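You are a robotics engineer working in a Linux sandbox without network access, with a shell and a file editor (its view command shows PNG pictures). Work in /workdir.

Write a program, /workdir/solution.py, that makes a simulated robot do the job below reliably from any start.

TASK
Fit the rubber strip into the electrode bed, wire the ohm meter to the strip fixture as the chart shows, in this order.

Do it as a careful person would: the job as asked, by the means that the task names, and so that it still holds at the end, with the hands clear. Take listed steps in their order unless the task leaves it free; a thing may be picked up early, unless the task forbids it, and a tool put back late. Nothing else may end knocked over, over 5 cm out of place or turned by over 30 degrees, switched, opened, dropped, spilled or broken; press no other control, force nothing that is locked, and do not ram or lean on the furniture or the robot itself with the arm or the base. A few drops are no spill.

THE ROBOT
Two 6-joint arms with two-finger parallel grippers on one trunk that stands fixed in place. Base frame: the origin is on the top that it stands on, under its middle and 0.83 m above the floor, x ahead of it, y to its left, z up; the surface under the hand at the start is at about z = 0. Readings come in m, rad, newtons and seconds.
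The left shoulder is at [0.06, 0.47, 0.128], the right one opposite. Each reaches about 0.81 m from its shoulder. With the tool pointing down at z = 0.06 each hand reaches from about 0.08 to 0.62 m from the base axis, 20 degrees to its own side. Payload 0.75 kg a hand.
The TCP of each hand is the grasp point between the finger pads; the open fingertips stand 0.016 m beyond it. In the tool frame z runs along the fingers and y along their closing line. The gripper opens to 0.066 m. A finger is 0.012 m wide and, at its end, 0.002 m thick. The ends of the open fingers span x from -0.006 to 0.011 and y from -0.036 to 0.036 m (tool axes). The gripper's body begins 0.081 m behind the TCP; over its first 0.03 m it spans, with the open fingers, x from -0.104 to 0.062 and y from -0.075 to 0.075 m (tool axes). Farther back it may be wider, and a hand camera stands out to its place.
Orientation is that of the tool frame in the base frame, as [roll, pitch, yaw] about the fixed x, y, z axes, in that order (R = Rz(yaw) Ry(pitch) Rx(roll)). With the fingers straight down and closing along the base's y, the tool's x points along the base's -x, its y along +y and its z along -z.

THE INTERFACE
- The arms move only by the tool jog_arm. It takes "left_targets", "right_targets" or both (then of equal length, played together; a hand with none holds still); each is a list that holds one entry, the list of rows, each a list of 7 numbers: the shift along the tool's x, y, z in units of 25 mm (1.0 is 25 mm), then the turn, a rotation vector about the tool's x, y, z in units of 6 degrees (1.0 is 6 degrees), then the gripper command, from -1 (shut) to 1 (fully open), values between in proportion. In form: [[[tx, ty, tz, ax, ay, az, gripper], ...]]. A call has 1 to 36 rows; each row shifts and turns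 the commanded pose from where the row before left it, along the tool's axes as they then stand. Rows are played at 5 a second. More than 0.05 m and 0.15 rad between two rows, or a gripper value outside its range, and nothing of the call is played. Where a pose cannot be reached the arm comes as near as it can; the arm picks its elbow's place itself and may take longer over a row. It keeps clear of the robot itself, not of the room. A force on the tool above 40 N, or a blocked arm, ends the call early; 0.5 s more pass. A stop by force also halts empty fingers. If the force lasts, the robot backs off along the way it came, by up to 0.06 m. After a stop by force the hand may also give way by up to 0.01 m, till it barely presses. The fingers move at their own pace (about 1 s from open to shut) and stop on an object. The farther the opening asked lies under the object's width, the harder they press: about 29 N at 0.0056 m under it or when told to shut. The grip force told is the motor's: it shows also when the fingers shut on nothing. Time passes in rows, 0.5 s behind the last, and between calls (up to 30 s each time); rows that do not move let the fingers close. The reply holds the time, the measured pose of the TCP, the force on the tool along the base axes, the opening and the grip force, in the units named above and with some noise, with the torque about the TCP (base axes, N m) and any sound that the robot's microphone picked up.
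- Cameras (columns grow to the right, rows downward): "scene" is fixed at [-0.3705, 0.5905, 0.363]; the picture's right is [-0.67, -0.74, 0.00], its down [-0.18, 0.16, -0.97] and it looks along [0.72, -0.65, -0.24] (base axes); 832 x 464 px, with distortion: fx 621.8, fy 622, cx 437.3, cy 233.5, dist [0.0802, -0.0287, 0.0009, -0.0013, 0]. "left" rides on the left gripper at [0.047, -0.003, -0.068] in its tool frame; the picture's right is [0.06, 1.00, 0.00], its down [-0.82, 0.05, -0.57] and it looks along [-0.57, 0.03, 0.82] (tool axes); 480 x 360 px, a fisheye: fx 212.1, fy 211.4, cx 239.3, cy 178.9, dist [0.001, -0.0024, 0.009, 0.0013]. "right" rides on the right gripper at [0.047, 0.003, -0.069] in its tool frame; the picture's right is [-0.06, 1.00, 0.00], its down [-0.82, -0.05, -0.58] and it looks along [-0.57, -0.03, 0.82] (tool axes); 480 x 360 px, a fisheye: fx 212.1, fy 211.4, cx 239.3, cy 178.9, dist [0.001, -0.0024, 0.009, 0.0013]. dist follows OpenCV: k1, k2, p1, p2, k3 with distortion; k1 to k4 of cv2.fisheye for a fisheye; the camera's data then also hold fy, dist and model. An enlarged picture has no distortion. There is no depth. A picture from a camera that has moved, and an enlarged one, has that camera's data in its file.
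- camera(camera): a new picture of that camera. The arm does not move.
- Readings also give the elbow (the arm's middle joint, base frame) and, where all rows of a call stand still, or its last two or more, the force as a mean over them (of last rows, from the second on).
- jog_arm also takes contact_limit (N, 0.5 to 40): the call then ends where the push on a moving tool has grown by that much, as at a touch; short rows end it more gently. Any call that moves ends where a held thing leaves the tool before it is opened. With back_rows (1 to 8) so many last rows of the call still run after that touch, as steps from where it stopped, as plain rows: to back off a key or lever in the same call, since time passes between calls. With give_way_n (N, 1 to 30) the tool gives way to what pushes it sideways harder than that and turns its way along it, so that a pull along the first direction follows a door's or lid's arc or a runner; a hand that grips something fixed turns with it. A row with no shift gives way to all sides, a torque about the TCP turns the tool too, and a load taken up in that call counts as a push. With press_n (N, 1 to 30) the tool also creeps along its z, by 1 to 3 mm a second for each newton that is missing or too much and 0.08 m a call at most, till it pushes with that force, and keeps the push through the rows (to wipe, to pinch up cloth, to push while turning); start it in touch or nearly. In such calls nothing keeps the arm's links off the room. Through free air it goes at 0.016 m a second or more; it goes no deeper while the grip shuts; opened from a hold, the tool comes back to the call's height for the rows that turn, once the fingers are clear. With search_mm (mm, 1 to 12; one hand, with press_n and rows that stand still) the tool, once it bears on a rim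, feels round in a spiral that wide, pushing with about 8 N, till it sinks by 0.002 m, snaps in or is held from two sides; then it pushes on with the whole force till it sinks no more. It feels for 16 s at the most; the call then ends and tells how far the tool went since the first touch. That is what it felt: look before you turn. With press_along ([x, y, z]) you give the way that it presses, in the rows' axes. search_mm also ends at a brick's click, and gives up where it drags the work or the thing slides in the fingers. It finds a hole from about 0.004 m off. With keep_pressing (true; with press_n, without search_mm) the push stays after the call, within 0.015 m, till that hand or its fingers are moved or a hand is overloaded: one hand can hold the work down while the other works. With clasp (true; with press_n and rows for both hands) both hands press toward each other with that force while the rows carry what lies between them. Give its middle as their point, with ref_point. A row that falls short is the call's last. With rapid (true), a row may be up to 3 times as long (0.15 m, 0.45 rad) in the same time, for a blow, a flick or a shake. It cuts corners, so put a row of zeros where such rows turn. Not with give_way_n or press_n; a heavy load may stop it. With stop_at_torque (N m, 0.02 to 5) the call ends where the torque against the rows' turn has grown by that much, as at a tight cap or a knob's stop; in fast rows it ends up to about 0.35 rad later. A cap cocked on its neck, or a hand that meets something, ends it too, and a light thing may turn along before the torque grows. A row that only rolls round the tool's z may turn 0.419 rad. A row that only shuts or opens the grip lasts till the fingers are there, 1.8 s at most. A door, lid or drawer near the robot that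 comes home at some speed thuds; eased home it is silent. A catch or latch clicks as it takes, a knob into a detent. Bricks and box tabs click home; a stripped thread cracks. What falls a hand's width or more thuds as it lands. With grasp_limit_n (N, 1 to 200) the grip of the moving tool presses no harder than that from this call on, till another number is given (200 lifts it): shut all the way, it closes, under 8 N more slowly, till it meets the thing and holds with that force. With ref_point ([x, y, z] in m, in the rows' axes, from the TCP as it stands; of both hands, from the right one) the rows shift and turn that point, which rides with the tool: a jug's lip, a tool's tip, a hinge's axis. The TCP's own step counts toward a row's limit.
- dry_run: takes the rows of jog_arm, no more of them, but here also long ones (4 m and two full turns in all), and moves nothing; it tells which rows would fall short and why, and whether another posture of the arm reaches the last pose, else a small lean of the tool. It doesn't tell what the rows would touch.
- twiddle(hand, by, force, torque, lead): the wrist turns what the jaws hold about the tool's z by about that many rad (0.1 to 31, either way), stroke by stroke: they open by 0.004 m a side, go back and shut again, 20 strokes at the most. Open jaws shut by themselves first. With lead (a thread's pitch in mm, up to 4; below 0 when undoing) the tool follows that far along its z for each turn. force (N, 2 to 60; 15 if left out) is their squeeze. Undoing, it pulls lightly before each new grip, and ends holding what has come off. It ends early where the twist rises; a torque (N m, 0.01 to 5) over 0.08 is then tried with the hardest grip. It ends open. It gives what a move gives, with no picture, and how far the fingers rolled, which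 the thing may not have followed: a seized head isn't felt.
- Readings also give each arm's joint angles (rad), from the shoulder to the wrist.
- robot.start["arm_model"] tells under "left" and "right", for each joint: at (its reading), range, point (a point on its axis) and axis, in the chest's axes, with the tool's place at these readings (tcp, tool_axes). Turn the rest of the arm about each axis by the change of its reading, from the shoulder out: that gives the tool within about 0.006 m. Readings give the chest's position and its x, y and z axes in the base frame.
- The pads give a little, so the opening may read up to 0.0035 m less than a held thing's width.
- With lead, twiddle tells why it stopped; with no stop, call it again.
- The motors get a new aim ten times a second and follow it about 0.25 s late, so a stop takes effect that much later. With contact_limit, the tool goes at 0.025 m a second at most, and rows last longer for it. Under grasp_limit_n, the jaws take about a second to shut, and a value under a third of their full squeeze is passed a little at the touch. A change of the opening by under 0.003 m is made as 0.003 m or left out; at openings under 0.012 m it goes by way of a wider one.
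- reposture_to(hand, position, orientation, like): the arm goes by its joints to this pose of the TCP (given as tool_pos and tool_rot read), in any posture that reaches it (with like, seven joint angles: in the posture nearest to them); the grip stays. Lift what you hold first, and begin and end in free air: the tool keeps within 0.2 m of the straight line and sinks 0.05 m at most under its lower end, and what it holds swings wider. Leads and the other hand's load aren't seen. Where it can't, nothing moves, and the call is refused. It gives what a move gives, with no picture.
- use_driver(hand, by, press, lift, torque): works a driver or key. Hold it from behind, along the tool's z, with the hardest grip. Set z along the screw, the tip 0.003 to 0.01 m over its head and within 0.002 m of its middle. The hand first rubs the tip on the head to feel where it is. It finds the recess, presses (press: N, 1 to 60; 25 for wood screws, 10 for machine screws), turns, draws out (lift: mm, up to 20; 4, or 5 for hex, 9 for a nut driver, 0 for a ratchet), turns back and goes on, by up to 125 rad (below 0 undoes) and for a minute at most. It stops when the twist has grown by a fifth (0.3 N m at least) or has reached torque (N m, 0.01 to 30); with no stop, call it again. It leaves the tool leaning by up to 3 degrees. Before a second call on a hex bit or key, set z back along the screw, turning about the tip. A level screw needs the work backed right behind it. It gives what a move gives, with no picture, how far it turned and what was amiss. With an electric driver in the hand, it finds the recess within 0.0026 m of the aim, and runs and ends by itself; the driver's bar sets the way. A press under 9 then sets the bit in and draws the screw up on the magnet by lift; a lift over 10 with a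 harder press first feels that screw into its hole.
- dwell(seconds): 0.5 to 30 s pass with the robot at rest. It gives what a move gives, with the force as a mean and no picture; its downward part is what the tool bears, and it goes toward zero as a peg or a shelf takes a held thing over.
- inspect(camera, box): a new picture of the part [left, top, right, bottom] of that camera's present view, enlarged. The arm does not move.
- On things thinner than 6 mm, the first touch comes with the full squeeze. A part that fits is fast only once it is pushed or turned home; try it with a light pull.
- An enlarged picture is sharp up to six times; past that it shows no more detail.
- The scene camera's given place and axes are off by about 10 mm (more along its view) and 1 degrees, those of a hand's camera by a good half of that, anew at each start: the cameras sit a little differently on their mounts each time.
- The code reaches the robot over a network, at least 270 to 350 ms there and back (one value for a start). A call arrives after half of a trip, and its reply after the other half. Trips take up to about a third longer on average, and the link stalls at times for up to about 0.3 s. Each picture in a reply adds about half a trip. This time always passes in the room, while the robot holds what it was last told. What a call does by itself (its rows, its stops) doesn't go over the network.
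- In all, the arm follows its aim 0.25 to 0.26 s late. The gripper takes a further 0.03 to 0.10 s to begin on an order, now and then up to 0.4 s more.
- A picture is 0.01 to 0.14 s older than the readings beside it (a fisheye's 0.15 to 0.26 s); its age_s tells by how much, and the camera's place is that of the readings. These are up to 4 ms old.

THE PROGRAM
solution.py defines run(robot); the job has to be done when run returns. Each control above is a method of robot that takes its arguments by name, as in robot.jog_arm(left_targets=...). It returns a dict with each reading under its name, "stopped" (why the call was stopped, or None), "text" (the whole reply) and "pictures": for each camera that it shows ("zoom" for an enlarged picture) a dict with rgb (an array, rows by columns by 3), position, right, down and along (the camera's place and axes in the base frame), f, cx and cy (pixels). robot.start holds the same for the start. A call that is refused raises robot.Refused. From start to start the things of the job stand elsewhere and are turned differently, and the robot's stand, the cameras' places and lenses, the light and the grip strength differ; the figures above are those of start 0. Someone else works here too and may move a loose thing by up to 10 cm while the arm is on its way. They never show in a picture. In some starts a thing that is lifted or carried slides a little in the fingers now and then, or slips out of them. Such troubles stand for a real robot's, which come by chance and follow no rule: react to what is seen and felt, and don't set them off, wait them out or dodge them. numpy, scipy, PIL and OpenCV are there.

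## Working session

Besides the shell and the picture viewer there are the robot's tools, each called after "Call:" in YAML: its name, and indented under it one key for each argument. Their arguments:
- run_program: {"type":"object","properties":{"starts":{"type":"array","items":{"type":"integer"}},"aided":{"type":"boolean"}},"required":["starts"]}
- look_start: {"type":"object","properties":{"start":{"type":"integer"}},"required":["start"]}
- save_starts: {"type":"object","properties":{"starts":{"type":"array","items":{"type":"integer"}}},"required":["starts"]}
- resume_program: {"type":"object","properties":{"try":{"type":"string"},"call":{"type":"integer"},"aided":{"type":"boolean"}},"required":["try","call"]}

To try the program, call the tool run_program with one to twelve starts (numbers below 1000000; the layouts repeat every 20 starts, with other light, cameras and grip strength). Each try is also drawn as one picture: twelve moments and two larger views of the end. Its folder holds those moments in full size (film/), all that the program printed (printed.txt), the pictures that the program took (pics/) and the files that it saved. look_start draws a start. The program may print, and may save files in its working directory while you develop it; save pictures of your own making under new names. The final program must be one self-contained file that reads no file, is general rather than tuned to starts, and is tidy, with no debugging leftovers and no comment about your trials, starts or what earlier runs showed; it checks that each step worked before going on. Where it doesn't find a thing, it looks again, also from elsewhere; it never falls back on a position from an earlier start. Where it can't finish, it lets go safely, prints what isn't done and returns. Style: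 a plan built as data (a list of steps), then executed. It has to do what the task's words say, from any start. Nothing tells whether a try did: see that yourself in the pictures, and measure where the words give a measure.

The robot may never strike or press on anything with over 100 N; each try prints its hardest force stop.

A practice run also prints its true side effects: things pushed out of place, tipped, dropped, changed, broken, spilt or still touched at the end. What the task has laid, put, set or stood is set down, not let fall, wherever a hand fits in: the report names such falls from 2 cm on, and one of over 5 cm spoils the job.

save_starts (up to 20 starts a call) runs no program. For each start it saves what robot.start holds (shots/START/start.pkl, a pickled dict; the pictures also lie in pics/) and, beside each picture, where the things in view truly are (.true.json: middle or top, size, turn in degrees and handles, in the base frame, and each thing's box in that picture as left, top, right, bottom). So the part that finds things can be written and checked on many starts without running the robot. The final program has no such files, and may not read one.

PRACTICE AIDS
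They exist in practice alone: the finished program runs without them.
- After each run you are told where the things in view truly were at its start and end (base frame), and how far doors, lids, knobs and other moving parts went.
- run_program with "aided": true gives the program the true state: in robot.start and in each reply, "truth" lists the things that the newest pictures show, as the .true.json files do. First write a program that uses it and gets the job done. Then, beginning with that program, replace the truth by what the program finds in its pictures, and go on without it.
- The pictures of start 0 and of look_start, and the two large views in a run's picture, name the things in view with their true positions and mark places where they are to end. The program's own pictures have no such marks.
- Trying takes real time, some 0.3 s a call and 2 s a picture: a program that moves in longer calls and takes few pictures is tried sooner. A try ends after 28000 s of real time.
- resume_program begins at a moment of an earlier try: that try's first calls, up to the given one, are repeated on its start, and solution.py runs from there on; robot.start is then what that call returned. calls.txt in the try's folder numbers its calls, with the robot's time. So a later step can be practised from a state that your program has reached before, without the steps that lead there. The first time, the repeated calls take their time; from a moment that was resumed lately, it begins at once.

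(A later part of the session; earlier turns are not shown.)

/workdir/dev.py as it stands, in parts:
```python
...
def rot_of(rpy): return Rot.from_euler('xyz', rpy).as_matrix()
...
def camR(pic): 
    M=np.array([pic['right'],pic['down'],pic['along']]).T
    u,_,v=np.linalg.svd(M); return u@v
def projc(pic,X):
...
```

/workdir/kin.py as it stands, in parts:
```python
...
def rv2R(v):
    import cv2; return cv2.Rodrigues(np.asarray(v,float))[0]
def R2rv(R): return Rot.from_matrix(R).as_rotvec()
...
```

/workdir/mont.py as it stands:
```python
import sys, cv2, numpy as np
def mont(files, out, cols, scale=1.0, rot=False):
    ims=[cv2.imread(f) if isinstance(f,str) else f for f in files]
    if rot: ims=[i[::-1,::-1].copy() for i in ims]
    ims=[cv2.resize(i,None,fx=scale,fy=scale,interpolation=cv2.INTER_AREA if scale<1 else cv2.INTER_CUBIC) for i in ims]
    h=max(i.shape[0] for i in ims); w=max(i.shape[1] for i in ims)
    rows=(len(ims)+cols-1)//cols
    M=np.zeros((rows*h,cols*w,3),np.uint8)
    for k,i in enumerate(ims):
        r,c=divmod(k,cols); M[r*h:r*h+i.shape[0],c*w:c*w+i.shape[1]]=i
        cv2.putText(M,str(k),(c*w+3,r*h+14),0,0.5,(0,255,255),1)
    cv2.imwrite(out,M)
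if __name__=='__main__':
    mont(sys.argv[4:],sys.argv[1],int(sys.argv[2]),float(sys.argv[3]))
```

View /workdir/v/a.png

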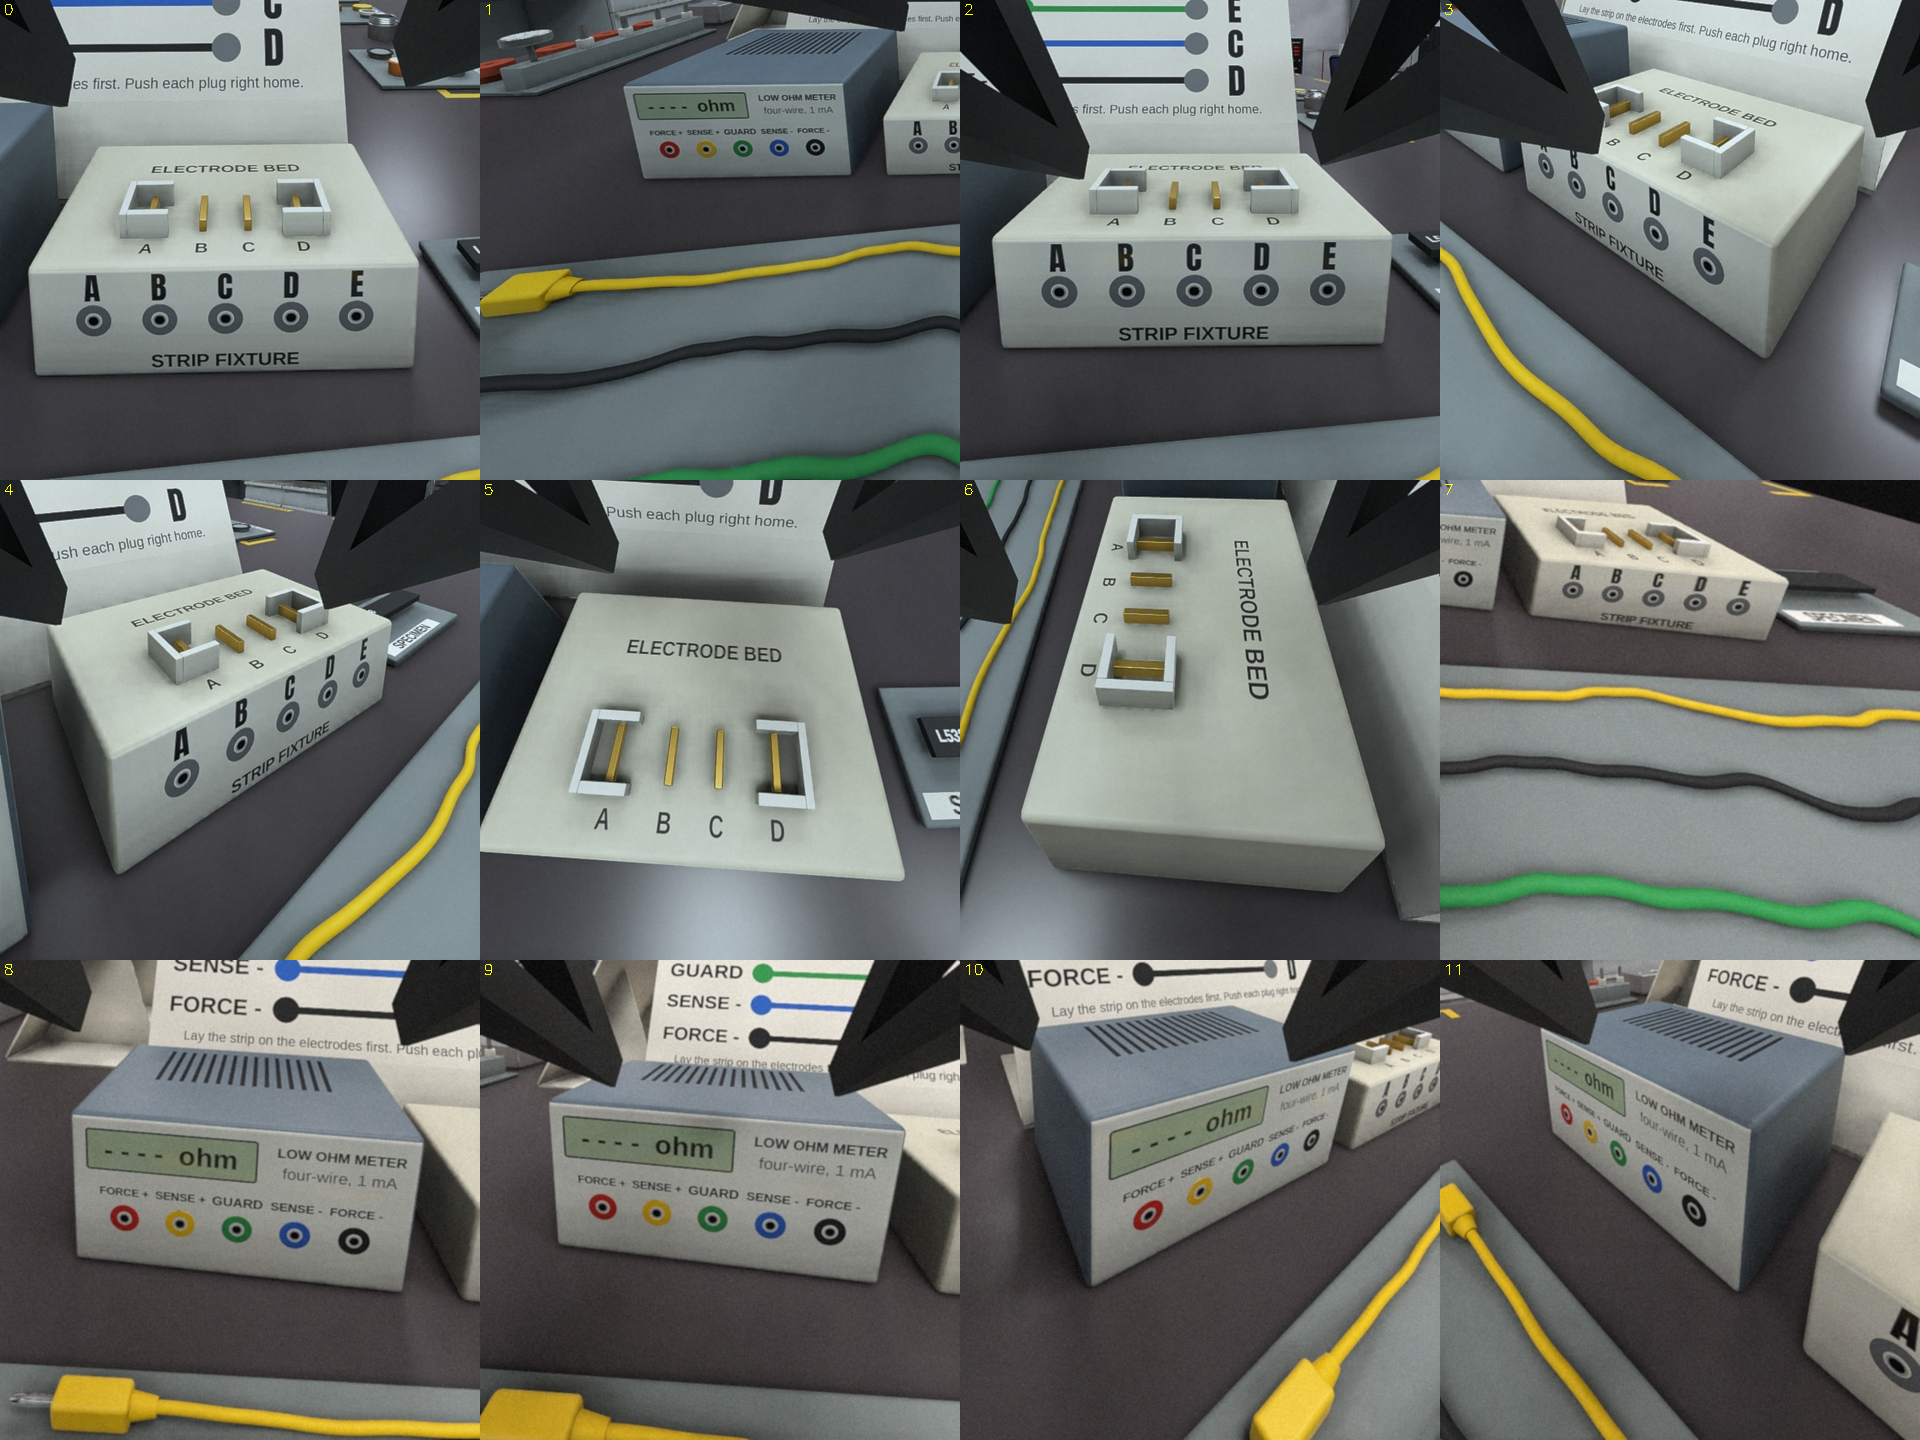

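```bash
cd /workdir; cat > ba0.py <<'E'
from dev import *; from kin import *
from scipy.optimize import least_squares
np.set_printoptions(precision=4,suppress=True,linewidth=200)
def load(run,n):
    p=json.load(open(f'runs/{run}/pics/{n}.json')); p={k:(np.array(v) if isinstance(v,list) else v) for k,v in p.items()}
    p['rgb']=cv2.imread(f'runs/{run}/pics/{n}.png')[...,::-1].copy(); return p
if __name__=='__main__':
  F={'005':dict(ftl=(29,269),ftr=(419,265),fbl=(35,376),fbr=(414,367),btl=(100,147),btr=(353,144),s0=(93,321),s1=(159,320),s2=(225,319),s3=(291,318),s4=(356,316),kfl=(119,215),kfr=(331,213),kbl=(128,182),kbr=(322,179)),
  '009':dict(ftl=(992,237),ftr=(1392,235),fbl=(1002,348),fbr=(1384,343),btr=(1306,154),s0=(1059,292),s1=(1127,291),s2=(1194,291),s3=(1261,290),s4=(1327,290)),
  '013':dict(ftr=(1771,250),fbr=(1767,358),btr=(1864,128),s0=(1546,166),s1=(1576,184),s2=(1612,207),s3=(1655,234),s4=(1708,266)),
  '016':dict(ftl=(109,760),fbl=(118,874),btl=(48,620),btr=(262,570),s0=(182,778),s1=(240,744),s2=(287,716),s3=(327,693),s4=(361,674)),
  '020':dict(btl=(580,593),btr=(840,607),ftr=(904,880),kbl=(590,709),kfl=(569,793),kbr=(806,721),kfr=(815,808)),
  '024':dict(ftl=(1113,497),btl=(1287,499),ftr=(1021,815),btr=(1386,846),fbr=(1053,868),bbr=(1340,892))}
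  M={'048':dict(ftl=(72,1109),ftr=(424,1142),fbl=(77,1255),fbr=(403,1291),btl=(146,1046),btr=(351,1061),s0=(124,1218),s1=(180,1223),s2=(236,1229),s3=(294,1235),s4=(353,1241)),
  '051':dict(ftl=(550,1103),ftr=(905,1130),fbl=(558,1247),fbr=(877,1282),s0=(603,1207),s1=(656,1213),s2=(712,1219),s3=(770,1225),s4=(830,1232)),
  '055':dict(ftl=(1090,1128),fbl=(1091,1286),fbr=(1331,1160),btl=(1034,1032),btr=(1248,1005),s0=(1148,1215),s1=(1200,1191),s2=(1243,1171),s3=(1280,1154),s4=(1311,1140)),
  '058':dict(ftr=(1753,1147),fbr=(1739,1290),ftl=(1542,1030),fbl=(1553,1128),btr=(1844,1050),s0=(1567,1114),s1=(1590,1131),s2=(1618,1153),s3=(1652,1178),s4=(1693,1210))}
  def pts(d,n):
    W,H,D,zs,s,bx,kl,kw,kh=d
    if n[0]=='s': return [0,(2-int(n[1]))*s,zs]
    if n[0]=='k': return [bx+(kw if n[1]=='b' else -kw),kl if n[2]=='l' else -kl,kh]
    return [D if n[0]=='b' else 0,W if n[2]=='l' else -W,H if n[1]=='t' else 0]
  for O,org in ((F,[.357,-.06,0]),(M,[.357,.14,0])):
    pics={k:load('004_start4',k+'_zoom') for k in O}
    def res(x):
        d=x[:9].copy(); d[4]=0.03; out=[]
        for i,k in enumerate(O):
            p=pics[k]; v=x[9+6*i:15+6*i]; R=rv2R(v[:3])@camR(p); c=p['position']+v[3:]
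            for n,uv in O[k].items():
                out+=list(projc(p,(np.array(pts(d,n))+org-c)@R)-(479-np.array(uv)%480))
        return np.r_[out,1e-3*x]
    x=np.r_[.085,.06,.11,.03,.03,.03,.055,.015,.075,np.zeros(6*len(O))]
    r=least_squares(res,x); print(r.x[:9]*1000,np.sqrt(np.mean(r.fun**2)))
    v=r.x[9:].reshape(-1,6); print(np.c_[np.degrees(v[:,:3]),v[:,3:]*1000].round(1))
E
python3 ba0.py
```

```text
[ 87.9196  53.5633 110.2665  27.8064   0.      33.1694  52.479   14.229   66.4329] 0.8023364094485465
[[ -2.7  -2.    1.6  29.1  -5.5 -10.6]
 [ -2.9  -2.3   1.7  23.4  -4.   -6.4]
 [ -3.7  -0.5   2.2  23.6   8.6  -6.4]
 [ -2.6   0.2   1.   20.1 -14.8  -5.2]
 [ -1.5   2.1   1.9  21.4  -5.7 -16.9]
 [ -1.4  -0.6   3.    3.8  11.9 -16.8]]
[ 87.8924  85.3168 113.3369  27.6751  -0.      -0.      -0.       0.      -0.    ] 2.091850927526829
[[ -0.7  -0.5   1.2  20.9  -8.1 -28.6]
 [  0.3   0.2   2.2  21.6 -13.4 -21.7]
 [  2.    3.2   4.2  15.9 -33.4 -14.3]
 [ -2.4   3.7   1.4  20.2   1.6  -8.2]]
```

```bash
cd /workdir; cat > edge.py <<'E'
from dev import *; from kin import *
from ba0 import load
from scipy.optimize import least_squares
np.set_printoptions(precision=3,suppress=True,linewidth=200)
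def seg(a,b,n,side,pol,trim=0.1):
    a,b=np.array(a,float),np.array(b,float); t=np.linspace(trim,1-trim,n)[:,None]
    T=(b-a)/np.linalg.norm(b-a)
    return [np.r_[p,T,side,pol] for p in a+t*(b-a)]
def ring(c,r,n,pol):
    return [np.r_[c[0],c[1]+r*np.cos(a),c[2]+r*np.sin(a),0,-np.sin(a),np.cos(a),0,np.cos(a),np.sin(a),pol] for a in np.arange(n)*2*np.pi/n]
def rect(x0,x1,y0,y1,z,n,pol):
    return seg([x0,y0,z],[x0,y1,z],n,[-1,0,0],pol,.2)+seg([x1,y0,z],[x1,y1,z],n,[1,0,0],pol,.2)+seg([x0,y0,z],[x1,y0,z],n,[0,-1,0],pol,.2)+seg([x0,y1,z],[x1,y1,z],n,[0,1,0],pol,.2)
def gray(pic,sig=0.7,w=(1/3,1/3,1/3)):
    return cv2.GaussianBlur((pic['rgb'].astype(np.float32)@np.array(w,np.float32)),(0,0),sig)
def find(pic,G,R,c,S,reach,thr=2.5):
    P=S[:,:3]; uv=projc(pic,(P-c)@R); t=projc(pic,(P+1e-4*S[:,3:6]-c)@R)-uv; t/=np.linalg.norm(t,axis=1)[:,None]
    n=np.c_[-t[:,1],t[:,0]]; s=projc(pic,(P+1e-4*S[:,6:9]-c)@R)-uv; n*=np.sign((n*s).sum(1))[:,None]
    o=np.arange(-reach-1,reach+1.01,0.5); prof=0
    for k in (-1,0,1):
        Q=(uv[:,None]+n[:,None]*o[None,:,None]+k*t[:,None]).astype(np.float32)
        prof=prof+cv2.remap(G,Q[...,0],Q[...,1],cv2.INTER_LINEAR,borderValue=np.nan)/3
    g=prof[:,2:]-prof[:,:-2]; g=np.nan_to_num(np.where(S[:,9:10]==0,np.abs(g),g*S[:,9:10])); o=o[1:-1]
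    k=g[:,1:-1].argmax(1)+1; i=np.arange(len(k)); a,b,d=g[i,k-1],g[i,k],g[i,k+1]
    ok=(b>thr)&(b>=a)&(b>=d)&(((P-c)@R)[:,2]>0)
    off=o[k]+0.25*(a-d)/np.minimum(a-2*b+d,-1e-6)
    return uv+n*off[:,None],n,ok
def draw(pic,R,c,S,found=None,sc=2):
    im=cv2.resize(pic['rgb'][...,::-1],None,fx=sc,fy=sc,interpolation=cv2.INTER_CUBIC)
    for u in projc(pic,(S[:,:3]-c)@R):
        if np.abs(u).max()<2000: cv2.circle(im,tuple(int(v) for v in ((u+.5)*sc-.5)*16),16,(0,0,255),-1,cv2.LINE_AA,4)
    return im[::-1,::-1].copy()
def box_edges(W,H,D,c):
    S=seg([0,-W,0],[0,W,0],24,[0,0,1],1)+seg([0,-W,H],[0,W,H],24,[0,0,1],0)
    for s in(-1,1):
        S+=seg([0,s*W,0],[0,s*W,H],10,[0,-s,0],1)+seg([0,s*W,H],[D,s*W,H],14,[0,-s,0],0)
    return S+seg([D,-W,H],[D,W,H],16,[1,0,0],0)
def fixture(d):
    W,H,D,zs,s,bx,kl,kw,kh,r1,r2,r3,il,iw,ke,es,ew,eh,el=d
    S=box_edges(W,H,D,0)
    for k in range(5):
        c=[0,(2-k)*s,zs]; S+=ring(c,r1,20,1)+ring(c,r2,12,-1)+ring(c,r3,8,1)
    for g in(-1,1):
        S+=seg([bx-kw,g*kl,kh],[bx+kw,g*kl,kh],8,[0,g,0],0)+seg([bx-iw,g*il,kh],[bx+iw,g*il,kh],8,[0,g,0],1*-1)
        for f in(-1,1):
            S+=seg([bx+f*kw,g*ke,kh],[bx+f*kw,g*kl,kh],6,[f,0,0],0)+seg([bx+f*iw,g*ke,kh],[bx+f*iw,g*il,kh],6,[f,0,0],0)+seg([bx+f*iw,g*ke,kh],[bx+f*kw,g*ke,kh],3,[0,1,0],0,.3)
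    return np.array(S)
def meter(d):
    W,H,D,zs,s,r1,r2,r3,y0,y1,z0,z1=d
    S=box_edges(W,H,D,0)
    for k in range(5):
        c=[0,(2-k)*s,zs]; S+=ring(c,r1,20,1)+ring(c,r2,12,-1)+ring(c,r3,8,1)
    return np.array(S)
def vis(S,c):
    return (S[:,0]>1e-6)|(c[0]<-0.02)
def bundle(pics,poses,model,d,free,w=(1/3,1/3,1/3)):
    G=[gray(p,w=w) for p in pics]; d=np.array(d,float)
    for reach in (4,3,2,2):
        S=model(d); F=[find(p,g,R,c,S,reach) for p,g,(R,c) in zip(pics,G,poses)]
        def res(x):
            dd=d.copy(); dd[free]+=x[:len(free)]*1e-3; S=model(dd); out=[]
            for i,(p,(R,c),(q,n,ok)) in enumerate(zip(pics,poses,F)):
                v=x[len(free)+6*i:][:6]; ok=ok&vis(S,c)
                out.append(((projc(p,(S[ok,:3]-c-v[3:]*1e-3)@(rv2R(v[:3]*1e-2)@R))-q[ok])*n[ok]).sum(1))
            return np.concatenate(out+[x*1e-2])
        r=least_squares(res,np.zeros(len(free)+6*len(pics)),loss='cauchy',f_scale=0.4,max_nfev=12)
        d[free]+=r.x[:len(free)]*1e-3; v=r.x[len(free):].reshape(-1,6)
        poses=[(rv2R(u[:3]*1e-2)@R,c+u[3:]*1e-3) for u,(R,c) in zip(v,poses)]
    print((d*1000).round(2),np.median(np.abs(r.fun)))
    return d,poses
if __name__=='__main__':
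    from mont import mont
    V=np.array([[-2.7,-2,1.6,29.1,-5.5,-10.6],[-2.9,-2.3,1.7,23.4,-4,-6.4],[-3.7,-.5,2.2,23.6,8.6,-6.4],[-2.6,.2,1,20.1,-14.8,-5.2],[-1.5,2.1,1.9,21.4,-5.7,-16.9],[-1.4,-.6,3,3.8,11.9,-16.8]])
    pics=[load('004_start4',k+'_zoom') for k in '005 009 013 016 020 024'.split()]; k=32/30
    poses=[(rv2R(np.radians(v[:3]))@camR(p),(p['position']+v[3:]/1000-[.357,-.06,0])*k) for p,v in zip(pics,V)]
    d=np.array([93.8,57.1,117.6,29.7,32,35.4,56,15.2,70.9,8.5,4.15,2.7,52,11.2,31,22,2,67,11])/1000
    d,poses=bundle(pics,poses,fixture,d,[0,1,2,3,5,6,7,8,9,10,11,12,13,14])
    mont([draw(p,R,c,fixture(d))[100:800] for p,(R,c) in zip(pics,poses)][1::3]+[draw(pics[5],*poses[5],fixture(d))[:700]],'v/a.png',2)
    V=np.array([[-.7,-.5,1.2,20.9,-8.1,-28.6],[.3,.2,2.2,21.6,-13.4,-21.7],[2,3.2,4.2,15.9,-33.4,-14.3],[-2.4,3.7,1.4,20.2,1.6,-8.2]])
    pics=[load('004_start4',k+'_zoom') for k in '048 051 055 058'.split()]
    poses=[(rv2R(np.radians(v[:3]))@camR(p),(p['position']+v[3:]/1000-[.357,.14,0])*k) for p,v in zip(pics,V)]
    d=np.array([93.8,91,120,29.7,32,8.5,4.15,2.7,0,0,0,0])/1000
    for _ in range(2): d,poses=bundle(pics,poses,meter,d,[0,1,2,3,5,6,7])
    mont([draw(p,R,c,meter(d))[100:700] for p,(R,c) in zip(pics,poses)],'v/b.png',2,0.8)
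E
time python3 edge.py
```

```text
[ 93.9   56.12 119.18  29.93  32.    35.71  54.99  15.05  71.35   8.49   4.25   2.38  55.01  11.08  30.01  22.     2.    67.    11.  ] 0.12601446041229009
[ 93.06  90.92 117.39  29.07  32.     8.29   4.42   2.19   0.     0.     0.     0.  ] 0.12294935296923507
[ 93.1   90.92 117.45  29.07  32.     8.28   4.42   2.19   0.     0.     0.     0.  ] 0.1232460998779311
real	0m25.234s
user	0m36.952s
sys	0m0.100s
```

View /workdir/v/a.png

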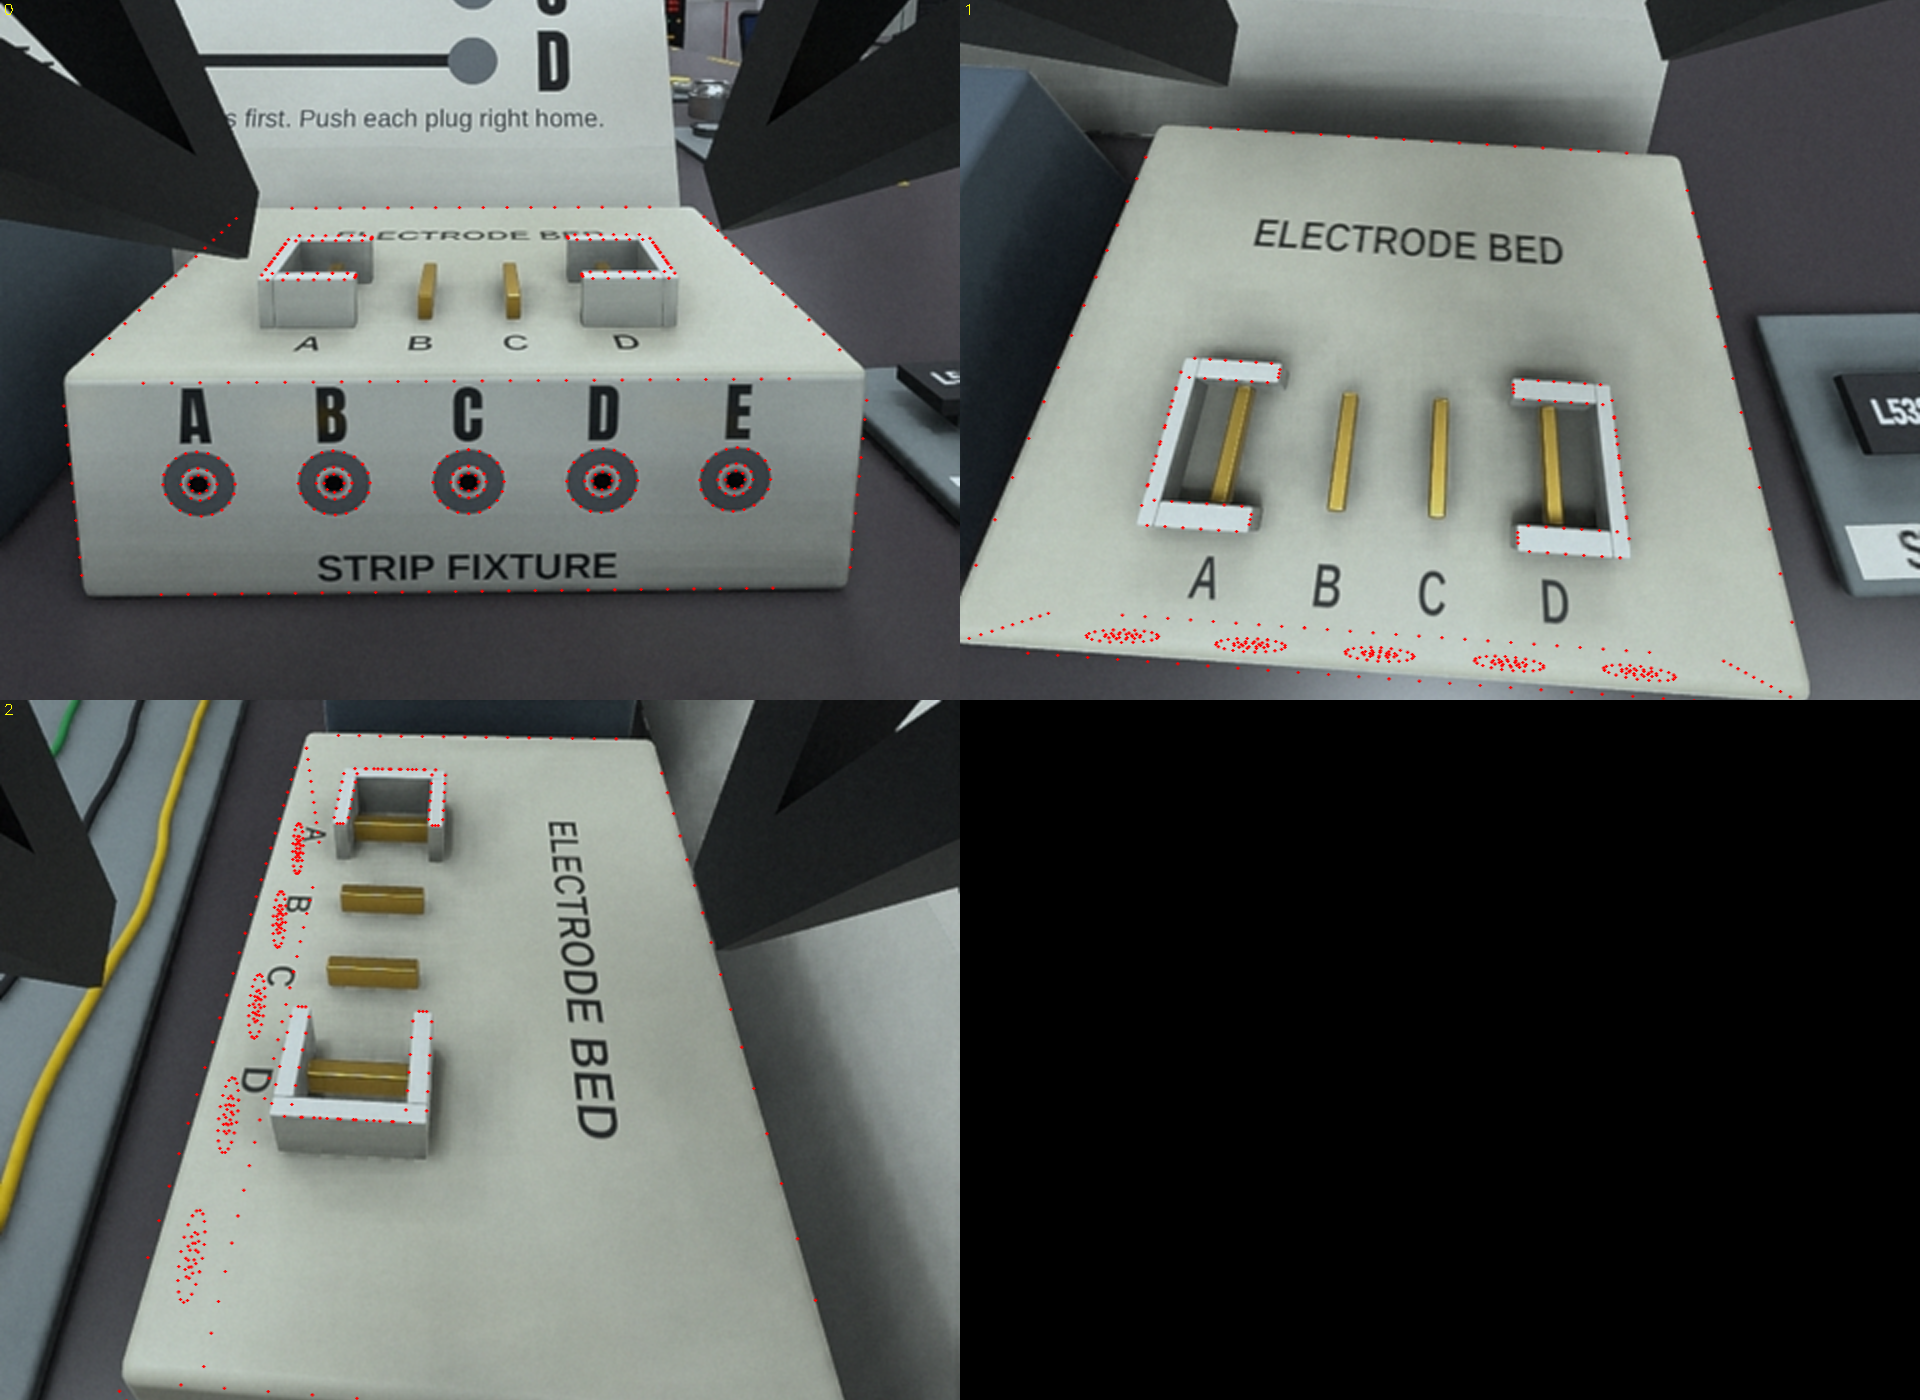

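```bash
cd /workdir; cat > cal.py <<'E'
from edge import *
from mont import mont
import sys
DF=np.array([93.9,56.1,119.2,29.93,32,35.7,55,15,71.35,8.5,4.25,2.4,51,11,30,22,2,67,11])/1000
def world(d,zoom=False):
    mx,my,ms=d
    A=fixture(DF); B=meter(np.array([93.1,90.92,117.45,29.07,32,8.25,4.2,2.3,0,0,0,0])/1000*ms/0.032); B[:,:3]+=[mx,my,0]
    S=np.vstack([A,B]); return S
def coarse(pic,S,R,c,piv):
    G=gray(pic,1.5); gx=cv2.Sobel(G,cv2.CV_32F,1,0)/8; gy=cv2.Sobel(G,cv2.CV_32F,0,1)/8
    best=np.zeros(6); rng=np.random.default_rng(0)
    P=S[:,:3]; uv=projc(pic,(P-c)@R); t=projc(pic,(P+1e-4*S[:,3:6]-c)@R)-uv; t/=np.linalg.norm(t,axis=1)[:,None]
    n=np.c_[-t[:,1],t[:,0]]; s=projc(pic,(P+1e-4*S[:,6:9]-c)@R)-uv; n*=np.sign((n*s).sum(1))[:,None]
    for N,sc in ((6000,1),(1500,.3),(800,.12)):
        V=best+rng.normal(size=(N,6))*sc*np.r_[[.05]*3,[.005]*3]; V[0]=best
        Q=Rot.from_rotvec(V[:,:3]).as_matrix(); C=piv+Q@(c-piv)+V[:,3:]
        uv=projc(pic,(P[None]-C[:,None])@(Q@R)).astype(np.float32)
        g=cv2.remap(gx,uv[...,0],uv[...,1],1)*n[:,0]+cv2.remap(gy,uv[...,0],uv[...,1],1)*n[:,1]
        g=np.clip(np.where(S[:,9]==0,np.abs(g),g*S[:,9]),-8,8).sum(1); k=g.argmax(); best=V[k]
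    return Q[k]@R,C[k],g[k]
MOUNT={}
def mount(start,side):
    p=start['pictures'][side]; R=rot_of(start[side+'_tool_rot']); return R.T@camR(p),R.T@(p['position']-start[side+'_tool_pos'])
if __name__=='__main__':
  for run in sys.argv[1:]:
    log=pickle.load(open(f'runs/{run}/log.pkl','rb')); bed=[t for t in log[0]['truth'] if t['name']=='electrode bed'][0]['top']
    org=np.array([bed[0]-.0357,bed[1],0]); d=np.array([0,.215,.033]); S=world(d); S=S[~((S[:,0]<1e-6)&(np.hypot((S[:,1]-np.where(S[:,1]>.1,.215,0)+.016)%.032-.016,S[:,2]-.03)<.006))]
    pics=[];poses=[];info=[]
    for r in log[1:]:
        for side,p in r['pictures'].items():
            if side=='zoom': continue
            Rm,tm=mount(log[0],side); Rt=camR(p)@Rm.T; pt=p['position']-Rt@tm
            R,c,g=coarse(p,S[::2],camR(p),p['position']-org,pt-org); pics.append(p); poses.append((R,c)); info.append((side,Rt,pt,g))
    out=[]
    for p,po in zip(pics,poses):
        import io,contextlib
        with contextlib.redirect_stdout(io.StringIO()): out+=bundle([p],[po],world,d,[])[1]
    poses=out
    d,poses=bundle(pics[:1]+pics[13:14],poses[:1]+poses[13:14],world,d,[0,1,2])[0],poses
    for (side,Rt,pt,g),p,(R,c) in zip(info,pics,poses):
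        E=R@camR(p).T; print(side[0],pt,int(g),'rot base',np.degrees(R2rv(E)).round(1),'tool',np.degrees(Rt.T@R2rv(E)).round(1),'dTCP',((c+org+E@(pt-p['position'])-pt)*1000).round(1))
    pickle.dump((pics,poses,info,org,log[0]),open(f'runs/{run}/cal.pkl','wb'))
    mont([draw(p,R,c,world(d),sc=1) for p,(R,c) in zip(pics,poses)],'v/a.png',6,0.65)
E
time python3 cal.py 004_start4
```

```text
[  0.6  220.01  32.14] 0.20976561333964439
r [ 0.227 -0.061  0.203] 1583 rot base [-2.7 -1.1  1.3] tool [ 0.9 -1.1 -2.9] dTCP [14.7 -3.   8.7]
r [ 0.287 -0.061  0.125] 1298 rot base [-3.4 -1.2  1.3] tool [ 1.5 -1.2 -3.3] dTCP [12.2 -0.7  7.3]
r [ 0.308 -0.159  0.139] 1103 rot base [-2.9 -1.3  2.5] tool [ 0.9  0.6 -3.9] dTCP [ 9.7  0.  -0.1]
r [0.308 0.027 0.14 ] 1109 rot base [-0.9 -3.7  2.2] tool [-2.3 -3.7 -1. ] dTCP [-3.3 -9.7  9.2]
r [ 0.425 -0.064  0.201] 489 rot base [-2.7  2.5  1.6] tool [ 2.2  2.7 -2. ] dTCP [16.8 -0.8 -0.2]
r [ 0.402 -0.134  0.173] 800 rot base [-1.2 -0.2  3. ] tool [-0.9  1.2 -2.9] dTCP [ 0.6  2.7 -6.3]
r [ 0.29  -0.025  0.161] 1379 rot base [-3.1 -0.6  2. ] tool [ 2.2 -0.4 -2.9] dTCP [13.7 -2.7  1.4]
r [ 0.29  -0.025  0.161] 1088 rot base [-1.8 -0.5  2.5] tool [ 1.8  0.3 -2.5] dTCP [11.8 -2.1 -1.9]
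r [ 0.3   -0.122  0.155] 971 rot base [-2.7  0.1  2.8] tool [ 2.5 -1.1 -2.8] dTCP [12.4 -7.4 -2.1]
r [ 0.299 -0.123  0.156] 1414 rot base [-2.7 -0.9  2.6] tool [ 1.7  0.4 -3.4] dTCP [10.5 -4.3 -3. ]
r [ 0.298 -0.126  0.161] 826 rot base [-3.  0.  2.] tool [ 2.1 -0.6 -2.9] dTCP [13.7 -1.5  3.6]
r [ 0.219 -0.22   0.121] 1261 rot base [-3.1 -0.7  2.2] tool [ 2.   1.1 -3.1] dTCP [9.5 0.9 1.9]
r [ 0.275 -0.364  0.147] 1165 rot base [-1.9  0.5  3.3] tool [-0.8  2.  -3.2] dTCP [ 1.7  5.8 -4. ]
l [0.227 0.152 0.199] 1739 rot base [1.7 1.5 4.1] tool [-4.1  1.5 -1.6] dTCP [ 4.8 -4.4 -6.8]
l [0.287 0.149 0.143] 1428 rot base [1.4 1.5 3.9] tool [-3.7  1.5 -1.8] dTCP [ 6.8 -0.2 -8.5]
l [0.307 0.249 0.158] 1503 rot base [1.4 2.  3. ] tool [-1.9  2.5 -2.3] dTCP [ 2.8 -0.5 -7.8]
l [0.308 0.05  0.162] 896 rot base [-0.2  1.3  2.1] tool [-1.8  1.2 -1.3] dTCP [ 2.2  1.7 -7.6]
l [0.286 0.001 0.146] 1363 rot base [0.6 2.2 1.7] tool [-1.1  2.3 -1.4] dTCP [  5.6   8.2 -13.8]
l [0.289 0.098 0.154] 1508 rot base [1.9 2.3 2.4] tool [-2.6  1.5 -2.4] dTCP [ -2.4  -4.4 -10. ]
l [0.287 0.148 0.155] 1148 rot base [2.6 1.6 2.5] tool [-1.4  2.7 -2.4] dTCP [-2.4 -2.2 -8.1]
l [0.286 0.15  0.162] 1036 rot base [3.  1.8 4. ] tool [-3.8  3.3 -1.7] dTCP [ 3.  -1.1 -7.7]
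l [0.287 0.149 0.156] 1623 rot base [2.  2.6 2.8] tool [-3.1  1.2 -2.7] dTCP [  1.1  -7.4 -10.2]
l [0.203 0.198 0.119] 1242 rot base [2.5 1.6 4.5] tool [-2.8  2.7 -3.8] dTCP [-4.1 -4.5 -8. ]
l [0.251 0.33  0.149] 1504 rot base [1.2 1.7 2.6] tool [-0.1  1.8 -2.7] dTCP [-4.  -1.2 -5.2]
real	1m6.885s
user	1m9.289s
sys	0m0.552s
```

```bash
cd /workdir; cat > cal2.py <<'E'
from cal import *
def jac_pose(pic,R,c,P):
    X=(P-c)@R; uv=projc(pic,X); Jx=np.stack([(projc(pic,X+1e-6*e)-uv)/1e-6 for e in np.eye(3)],-1)@R.T
    return uv,Jx
def fit_pose(pic,S,R,c,reaches=(4,3,2,2,1.5)):
    G=gray(pic)
    for reach in reaches:
        q,n,ok=find(pic,G,R,c,S,reach); ok&=vis(S,c); P=S[ok,:3];q=q[ok];n=n[ok]
        for it in range(4):
            uv,Jx=jac_pose(pic,R,c,P); a=np.einsum('ni,nij->nj',n,Jx); r=((uv-q)*n).sum(1)
            A=np.c_[np.cross(a,P-c),-a]; w=1/(1+(r/(0.2*reach))**2)
            H=A.T@(A*w[:,None]); x=-np.linalg.solve(H+np.eye(6)*10,A.T@(w*r)); R=rv2R(x[:3])@R; c=c+x[3:]
    return R,c,H,np.median(np.abs(r)),(np.abs(r)<.5).sum()
def world2(d):
    mx,my,ms=d
    A=fixture(DF); B=meter(np.array([93.1,90.92,117.45,29.07,32,8.25,4.2,2.3,0,0,0,0])/1000*ms/0.032); B[:,:3]+=[mx,my,0]
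    return np.vstack([A,B])
if __name__=='__main__':
  for run in sys.argv[1:]:
    pics,poses,info,org,st=pickle.load(open(f'runs/{run}/cal.pkl','rb'))
    for d in ([0,.22,.032],[0,.22,.0325],[0,.22,.033],[0,.222,.033],[0,.218,.033]):
        S=world2(d); o=[fit_pose(p,S,*po) for p,po in zip(pics,poses)]
        print(d,np.mean([x[3] for x in o]).round(3),sum(x[4] for x in o))
E
time python3 cal2.py 004_start4; sed -i 's/\.215/.22/g' cal.py; (python3 cal.py 004_start0 > /tmp/c0.txt &  python3 cal.py 004_start1 > /tmp/c1.txt; wait); python3 cal2.py 004_start0 004_start1; head -1 /tmp/c0.txt /tmp/c1.txt
```

```text
[0, 0.22, 0.032] 0.262 7996
[0, 0.22, 0.0325] 0.269 7929
[0, 0.22, 0.033] 0.297 7452
[0, 0.222, 0.033] 0.333 6738
[0, 0.218, 0.033] 0.306 7141
[0, 0.22, 0.032] 0.274 8405
[0, 0.22, 0.0325] 0.293 8252
[0, 0.22, 0.033] 0.33 7540
[0, 0.222, 0.033] 0.308 8013
[0, 0.218, 0.033] 0.338 7113
[0, 0.22, 0.032] 0.37 6865
[0, 0.22, 0.0325] 0.36 6795
[0, 0.22, 0.033] 0.379 6360
[0, 0.222, 0.033] 0.362 6649
[0, 0.218, 0.033] 0.398 6014
==> /tmp/c0.txt <==
[  0.73 220.06  32.12] 0.20278818017343786

==> /tmp/c1.txt <==
[  0.66 220.02  32.24] 0.2769996526731338
real	0m2.285s
user	0m2.346s
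sys	0m0.084s
```

```bash
cd /workdir; cat > cal3.py <<'E'
from cal2 import *
S=world2([0.0003,.22,.032]); S=S[~((S[:,0]<1e-3)&(np.hypot((S[:,1]-np.where(S[:,1]>.1,.22,0)+.016)%.032-.016,S[:,2]-.03)<.006))]
for run in sys.argv[1:]:
    pics,poses,info,org,st=pickle.load(open(f'runs/{run}/cal.pkl','rb'))
    for side in('right','left'):
        K=Kin(st,side); Rm,tm=mount(st,side); D=[]
        for p,po,(sd,Rt,pt,g) in zip(pics,poses,info):
            if sd!=side: continue
            R,c,H,m,n=fit_pose(p,S,*po); q,e=K.ik(pt,Rt,K.at)
            D.append((q,R,c+org,H,m,n,Rt,pt))
        def pred(x,q,mode):
            p,R,Jm,P=K.fk(q,True); dq=x[:6]*.01
            m=np.array([0,.5,.5,.4,.4,.5]); pts=np.vstack([P,p]); com=(pts[:-1]+pts[1:])/2
            tau=np.array([Jm[3:,i]@np.cross(com[i:]-P[i],[0,0,-9.8]).T@m[i:] for i in range(6)])
            if mode>0: dq=dq+x[15:21]*.002*tau
            p,R=K.fk(q+dq); return R@rv2R(x[6:9]*.01)@Rm,p+R@(tm+x[9:12]*1e-3)+x[12:15]*1e-3
        for mode in(0,1):
            def res(x,pr=False):
                out=[]
                for q,R,c,H,m,n,Rt,pt in D:
                    R1,c1=pred(x,q,mode); e=np.r_[R2rv(R1@R.T),c1-c]
                    C=np.linalg.inv(H)*2**2+np.diag([.003**2]*3+[.0005**2]*3)
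                    out.append(np.linalg.solve(np.linalg.cholesky(C),e))
                    if pr: print('    ',q.round(2),n,np.degrees(e[:3]).round(1),(e[3:]*1000).round(1),np.degrees(np.sqrt(np.diag(C))[:3]).round(1))
                return np.concatenate(out+[x[:6]/4,x[6:9]/.8,x[9:12]/5,x[12:15]/[2,2,4],x[15:]/5])
            r=least_squares(res,np.zeros(21),loss='soft_l1'); x=r.x
            print(run,side,mode,'cost',round(r.cost,1),'dq deg',np.degrees(x[:6]*.01).round(1),'mount',np.degrees(x[6:9]*.01).round(1),x[9:12].round(1),'org',x[12:15].round(1),'compl',x[15:].round(1))
        if run==sys.argv[1]: res(x,True)
E
time python3 cal3.py 004_start4 004_start0 004_start1
```

```text
004_start4 right 0 cost 28.2 dq deg [ 0.5 -0.1  0.5 -1.6  1.3 -2.1] mount [-0.  -0.1 -0.1] [-7.5 -0.1  0.1] org [ 6.3  1.5 -0.7] compl [0. 0. 0. 0. 0. 0.]
004_start4 right 1 cost 27.1 dq deg [ 0.5  0.3 -0.7 -1.5  1.3 -2.1] mount [-0.  -0.1 -0.1] [-7.5 -0.1  0.2] org [ 6.1  0.9 -0.2] compl [ 0.  -0.3  2.3  0.1 -2.2  0. ]
     [ 1.51  0.19  1.6  -0.81  1.36  1.7 ] 401 [ 0.  -0.1  0.1] [-0.9 -0.5 -0.6] [0.3 0.4 0.3]
     [ 1.37  0.3   1.72 -0.88  1.11  1.78] 346 [ 0.1 -0.5  0.1] [-0.5 -0.5 -0.9] [0.2 0.4 0.2]
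     [ 1.03 -0.15  2.21 -0.58  0.51  0.85] 231 [-0.3 -0.2 -0.1] [-0.5  0.8  0.5] [0.4 0.4 0.4]
     [ 1.33  0.98  0.42 -0.7   1.88  1.7 ] 166 [-1.9  0.8 -1.3] [ 7.9  6.3 -3.9] [0.3 0.6 0.4]
     [ 0.88  0.65  0.69 -0.12  1.67  0.79] 100 [ 0.9 -1.   0.1] [-3.  -4.7 -0.7] [0.5 0.9 0.3]
     [ 0.66  0.29  1.41  0.31  1.27 -1.06] 146 [-0.4 -0.3 -0.3] [-1.7  0.5  3.2] [0.3 0.9 0.2]
     [ 1.22  0.39  1.29 -0.33  1.32  1.2 ] 351 [ 0.1 -0.2  0.1] [-0.7 -0.  -0.7] [0.3 0.4 0.2]
     [ 1.09  0.52  1.05 -0.    1.57  0.67] 252 [ 0.1 -0.3  0.1] [-0.9 -0.3 -1.2] [0.4 0.5 0.3]
     [ 0.97  0.24  1.5  -0.    1.41  1.41] 241 [-0.  -0.3 -0.1] [-1.2  0.6  0. ] [0.5 0.5 0.3]
     [ 0.98 -0.08  2.   -0.04  0.68  1.01] 377 [ 0.1 -0.1  0.2] [ 0.3 -0.5 -0.6] [0.3 0.4 0.2]
     [ 1.2   0.33  1.44 -0.5   1.6   1.09] 184 [-0.3 -0.3 -0.3] [-1.4  1.6 -0.1] [0.5 0.5 0.4]
     [ 1.12 -0.32  2.32 -0.24  0.85  0.65] 245 [-0.4 -0.2 -0.2] [-1.   1.2 -0.4] [0.4 0.5 0.5]
     [ 0.22 -0.52  2.37  0.32  1.09 -1.02] 298 [ 0.1  0.4 -0. ] [ 0.9 -2.8  1.4] [0.4 0.6 0.3]
004_start4 left 0 cost 9.9 dq deg [-0.3 -0.2  0.4  0.9  0.8  1.1] mount [-0.5  0.8 -0.1] [-0.6  2.6 10.2] org [ 3.1 -0.1 -2.3] compl [0. 0. 0. 0. 0. 0.]
004_start4 left 1 cost 9.7 dq deg [-0.4 -0.1  0.   0.9  0.7  1. ] mount [-0.5  0.8 -0.1] [-0.6  2.6 10.5] org [ 2.8  0.3 -2. ] compl [ 0.  -0.1  0.6 -0.2  0.2  0. ]
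     [ 1.49 -0.09  1.97 -0.82  1.3   1.74] 389 [ 0.1 -0.   0.1] [-0.3 -0.7 -0.3] [0.3 0.4 0.3]
     [ 1.31  0.02  2.04 -0.91  1.05  1.78] 311 [-0.   0.  -0.1] [0.1 0.4 0.1] [0.2 0.3 0.3]
     [ 0.81 -0.43  2.39 -0.26  0.52  0.38] 335 [ 0. -0. -0.] [-0.   0.2  0.5] [0.3 0.4 0.2]
     [ 1.29  0.58  1.09 -0.66  1.69  1.89] 154 [-0.3 -0.6 -0.1] [-0.9  3.3 -1.8] [0.4 0.5 0.4]
     [ 1.25  0.53  1.12 -0.34  1.42  1.28] 339 [ 0.1 -0.2  0.1] [-0.  -0.6 -0.4] [0.3 0.4 0.2]
     [ 1.02  0.29  1.44 -0.    1.43  1.37] 340 [0.1 0.  0.1] [-0.  -0.7  0.1] [0.3 0.4 0.2]
     [ 0.96  0.15  1.63 -0.    1.38  0.43] 234 [0.3 0.  0.2] [-0.2 -2.   1. ] [0.4 0.4 0.3]
     [ 1.2   0.27  1.54 -0.48  1.61  1.17] 244 [0.1 0.1 0.2] [ 0.2 -0.9  0.6] [0.4 0.4 0.3]
     [ 0.99 -0.16  2.1  -0.12  0.67  1.14] 351 [ 0.1 -0.1  0.1] [-0.5 -0.2 -0.2] [0.3 0.3 0.2]
     [ 1.24 -0.26  2.27 -0.3   0.89  0.88] 251 [ 0.  -0.2 -0.1] [-0.1 -0.4 -0.9] [0.3 0.5 0.4]
     [ 0.47 -0.58  2.4   0.23  1.03 -0.67] 333 [-0.   0.  -0.1] [-0.2  0.7 -0.1] [0.3 0.4 0.3]
004_start0 right 0 cost 42.0 dq deg [-0.6 -0.1  0.3  1.6  1.   6. ] mount [-0.7  0.   0.1] [ -0.8   5.9 -10.1] org [ 2.7  0.6 -0.6] compl [0. 0. 0. 0. 0. 0.]
004_start0 right 1 cost 41.8 dq deg [-0.6 -0.2  0.1  1.6  0.9  6. ] mount [-0.7  0.1  0.1] [-0.8  5.9 -9.8] org [ 2.6  0.8 -0.3] compl [-0.   0.1  0.4  0.5  0.8  0. ]
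004_start0 left 0 cost 25.8 dq deg [-1.2 -0.1  0.3  4.4 -2.2 -9. ] mount [-0.1  0.   0.1] [-1.2  5.   5. ] org [-6.2  2.7 -1.2] compl [0. 0. 0. 0. 0. 0.]
004_start0 left 1 cost 24.8 dq deg [-1.2 -0.5 -0.2  4.4 -2.2 -9. ] mount [-0.1  0.1  0.1] [-1.1  5.1  4.5] org [-5.7  1.9 -1.7] compl [ 0.   0.2  1.5 -0.3 -2.3 -0. ]
004_start1 right 0 cost 373.8 dq deg [ 1.2  2.1 -2.5 -6.5  0.2 -0.3] mount [ 0.1  0.7 -0. ] [-15.2   0.9 -10.6] org [-12.9  -2.1 -14.9] compl [0. 0. 0. 0. 0. 0.]
004_start1 right 1 cost 304.1 dq deg [ 1.4  1.1  7.8 -6.5 -0.5 -0.1] mount [-0.  -0.2 -0. ] [-12.4   2.5   1.8] org [-8.8  4.3  3.3] compl [ -0.    0.1 -17.   56.5   5.5  -0. ]
004_start1 left 0 cost 69.7 dq deg [-0.6  0.   0.4  1.7  2.1 -0.7] mount [ 0.6  0.1 -0. ] [-6.1  7.2  3.5] org [ 7.1  0.4 -1.6] compl [0. 0. 0. 0. 0. 0.]
004_start1 left 1 cost 69.1 dq deg [-0.6 -0.1 -0.3  1.7  2.  -0.7] mount [ 0.5  0.  -0. ] [-6.   7.2  3.9] org [ 7.1  0.3 -1.2] compl [-0.   0.1  1.6  0.4  0.4  0. ]
real	0m28.172s
user	0m28.108s
sys	0m0.111s
```

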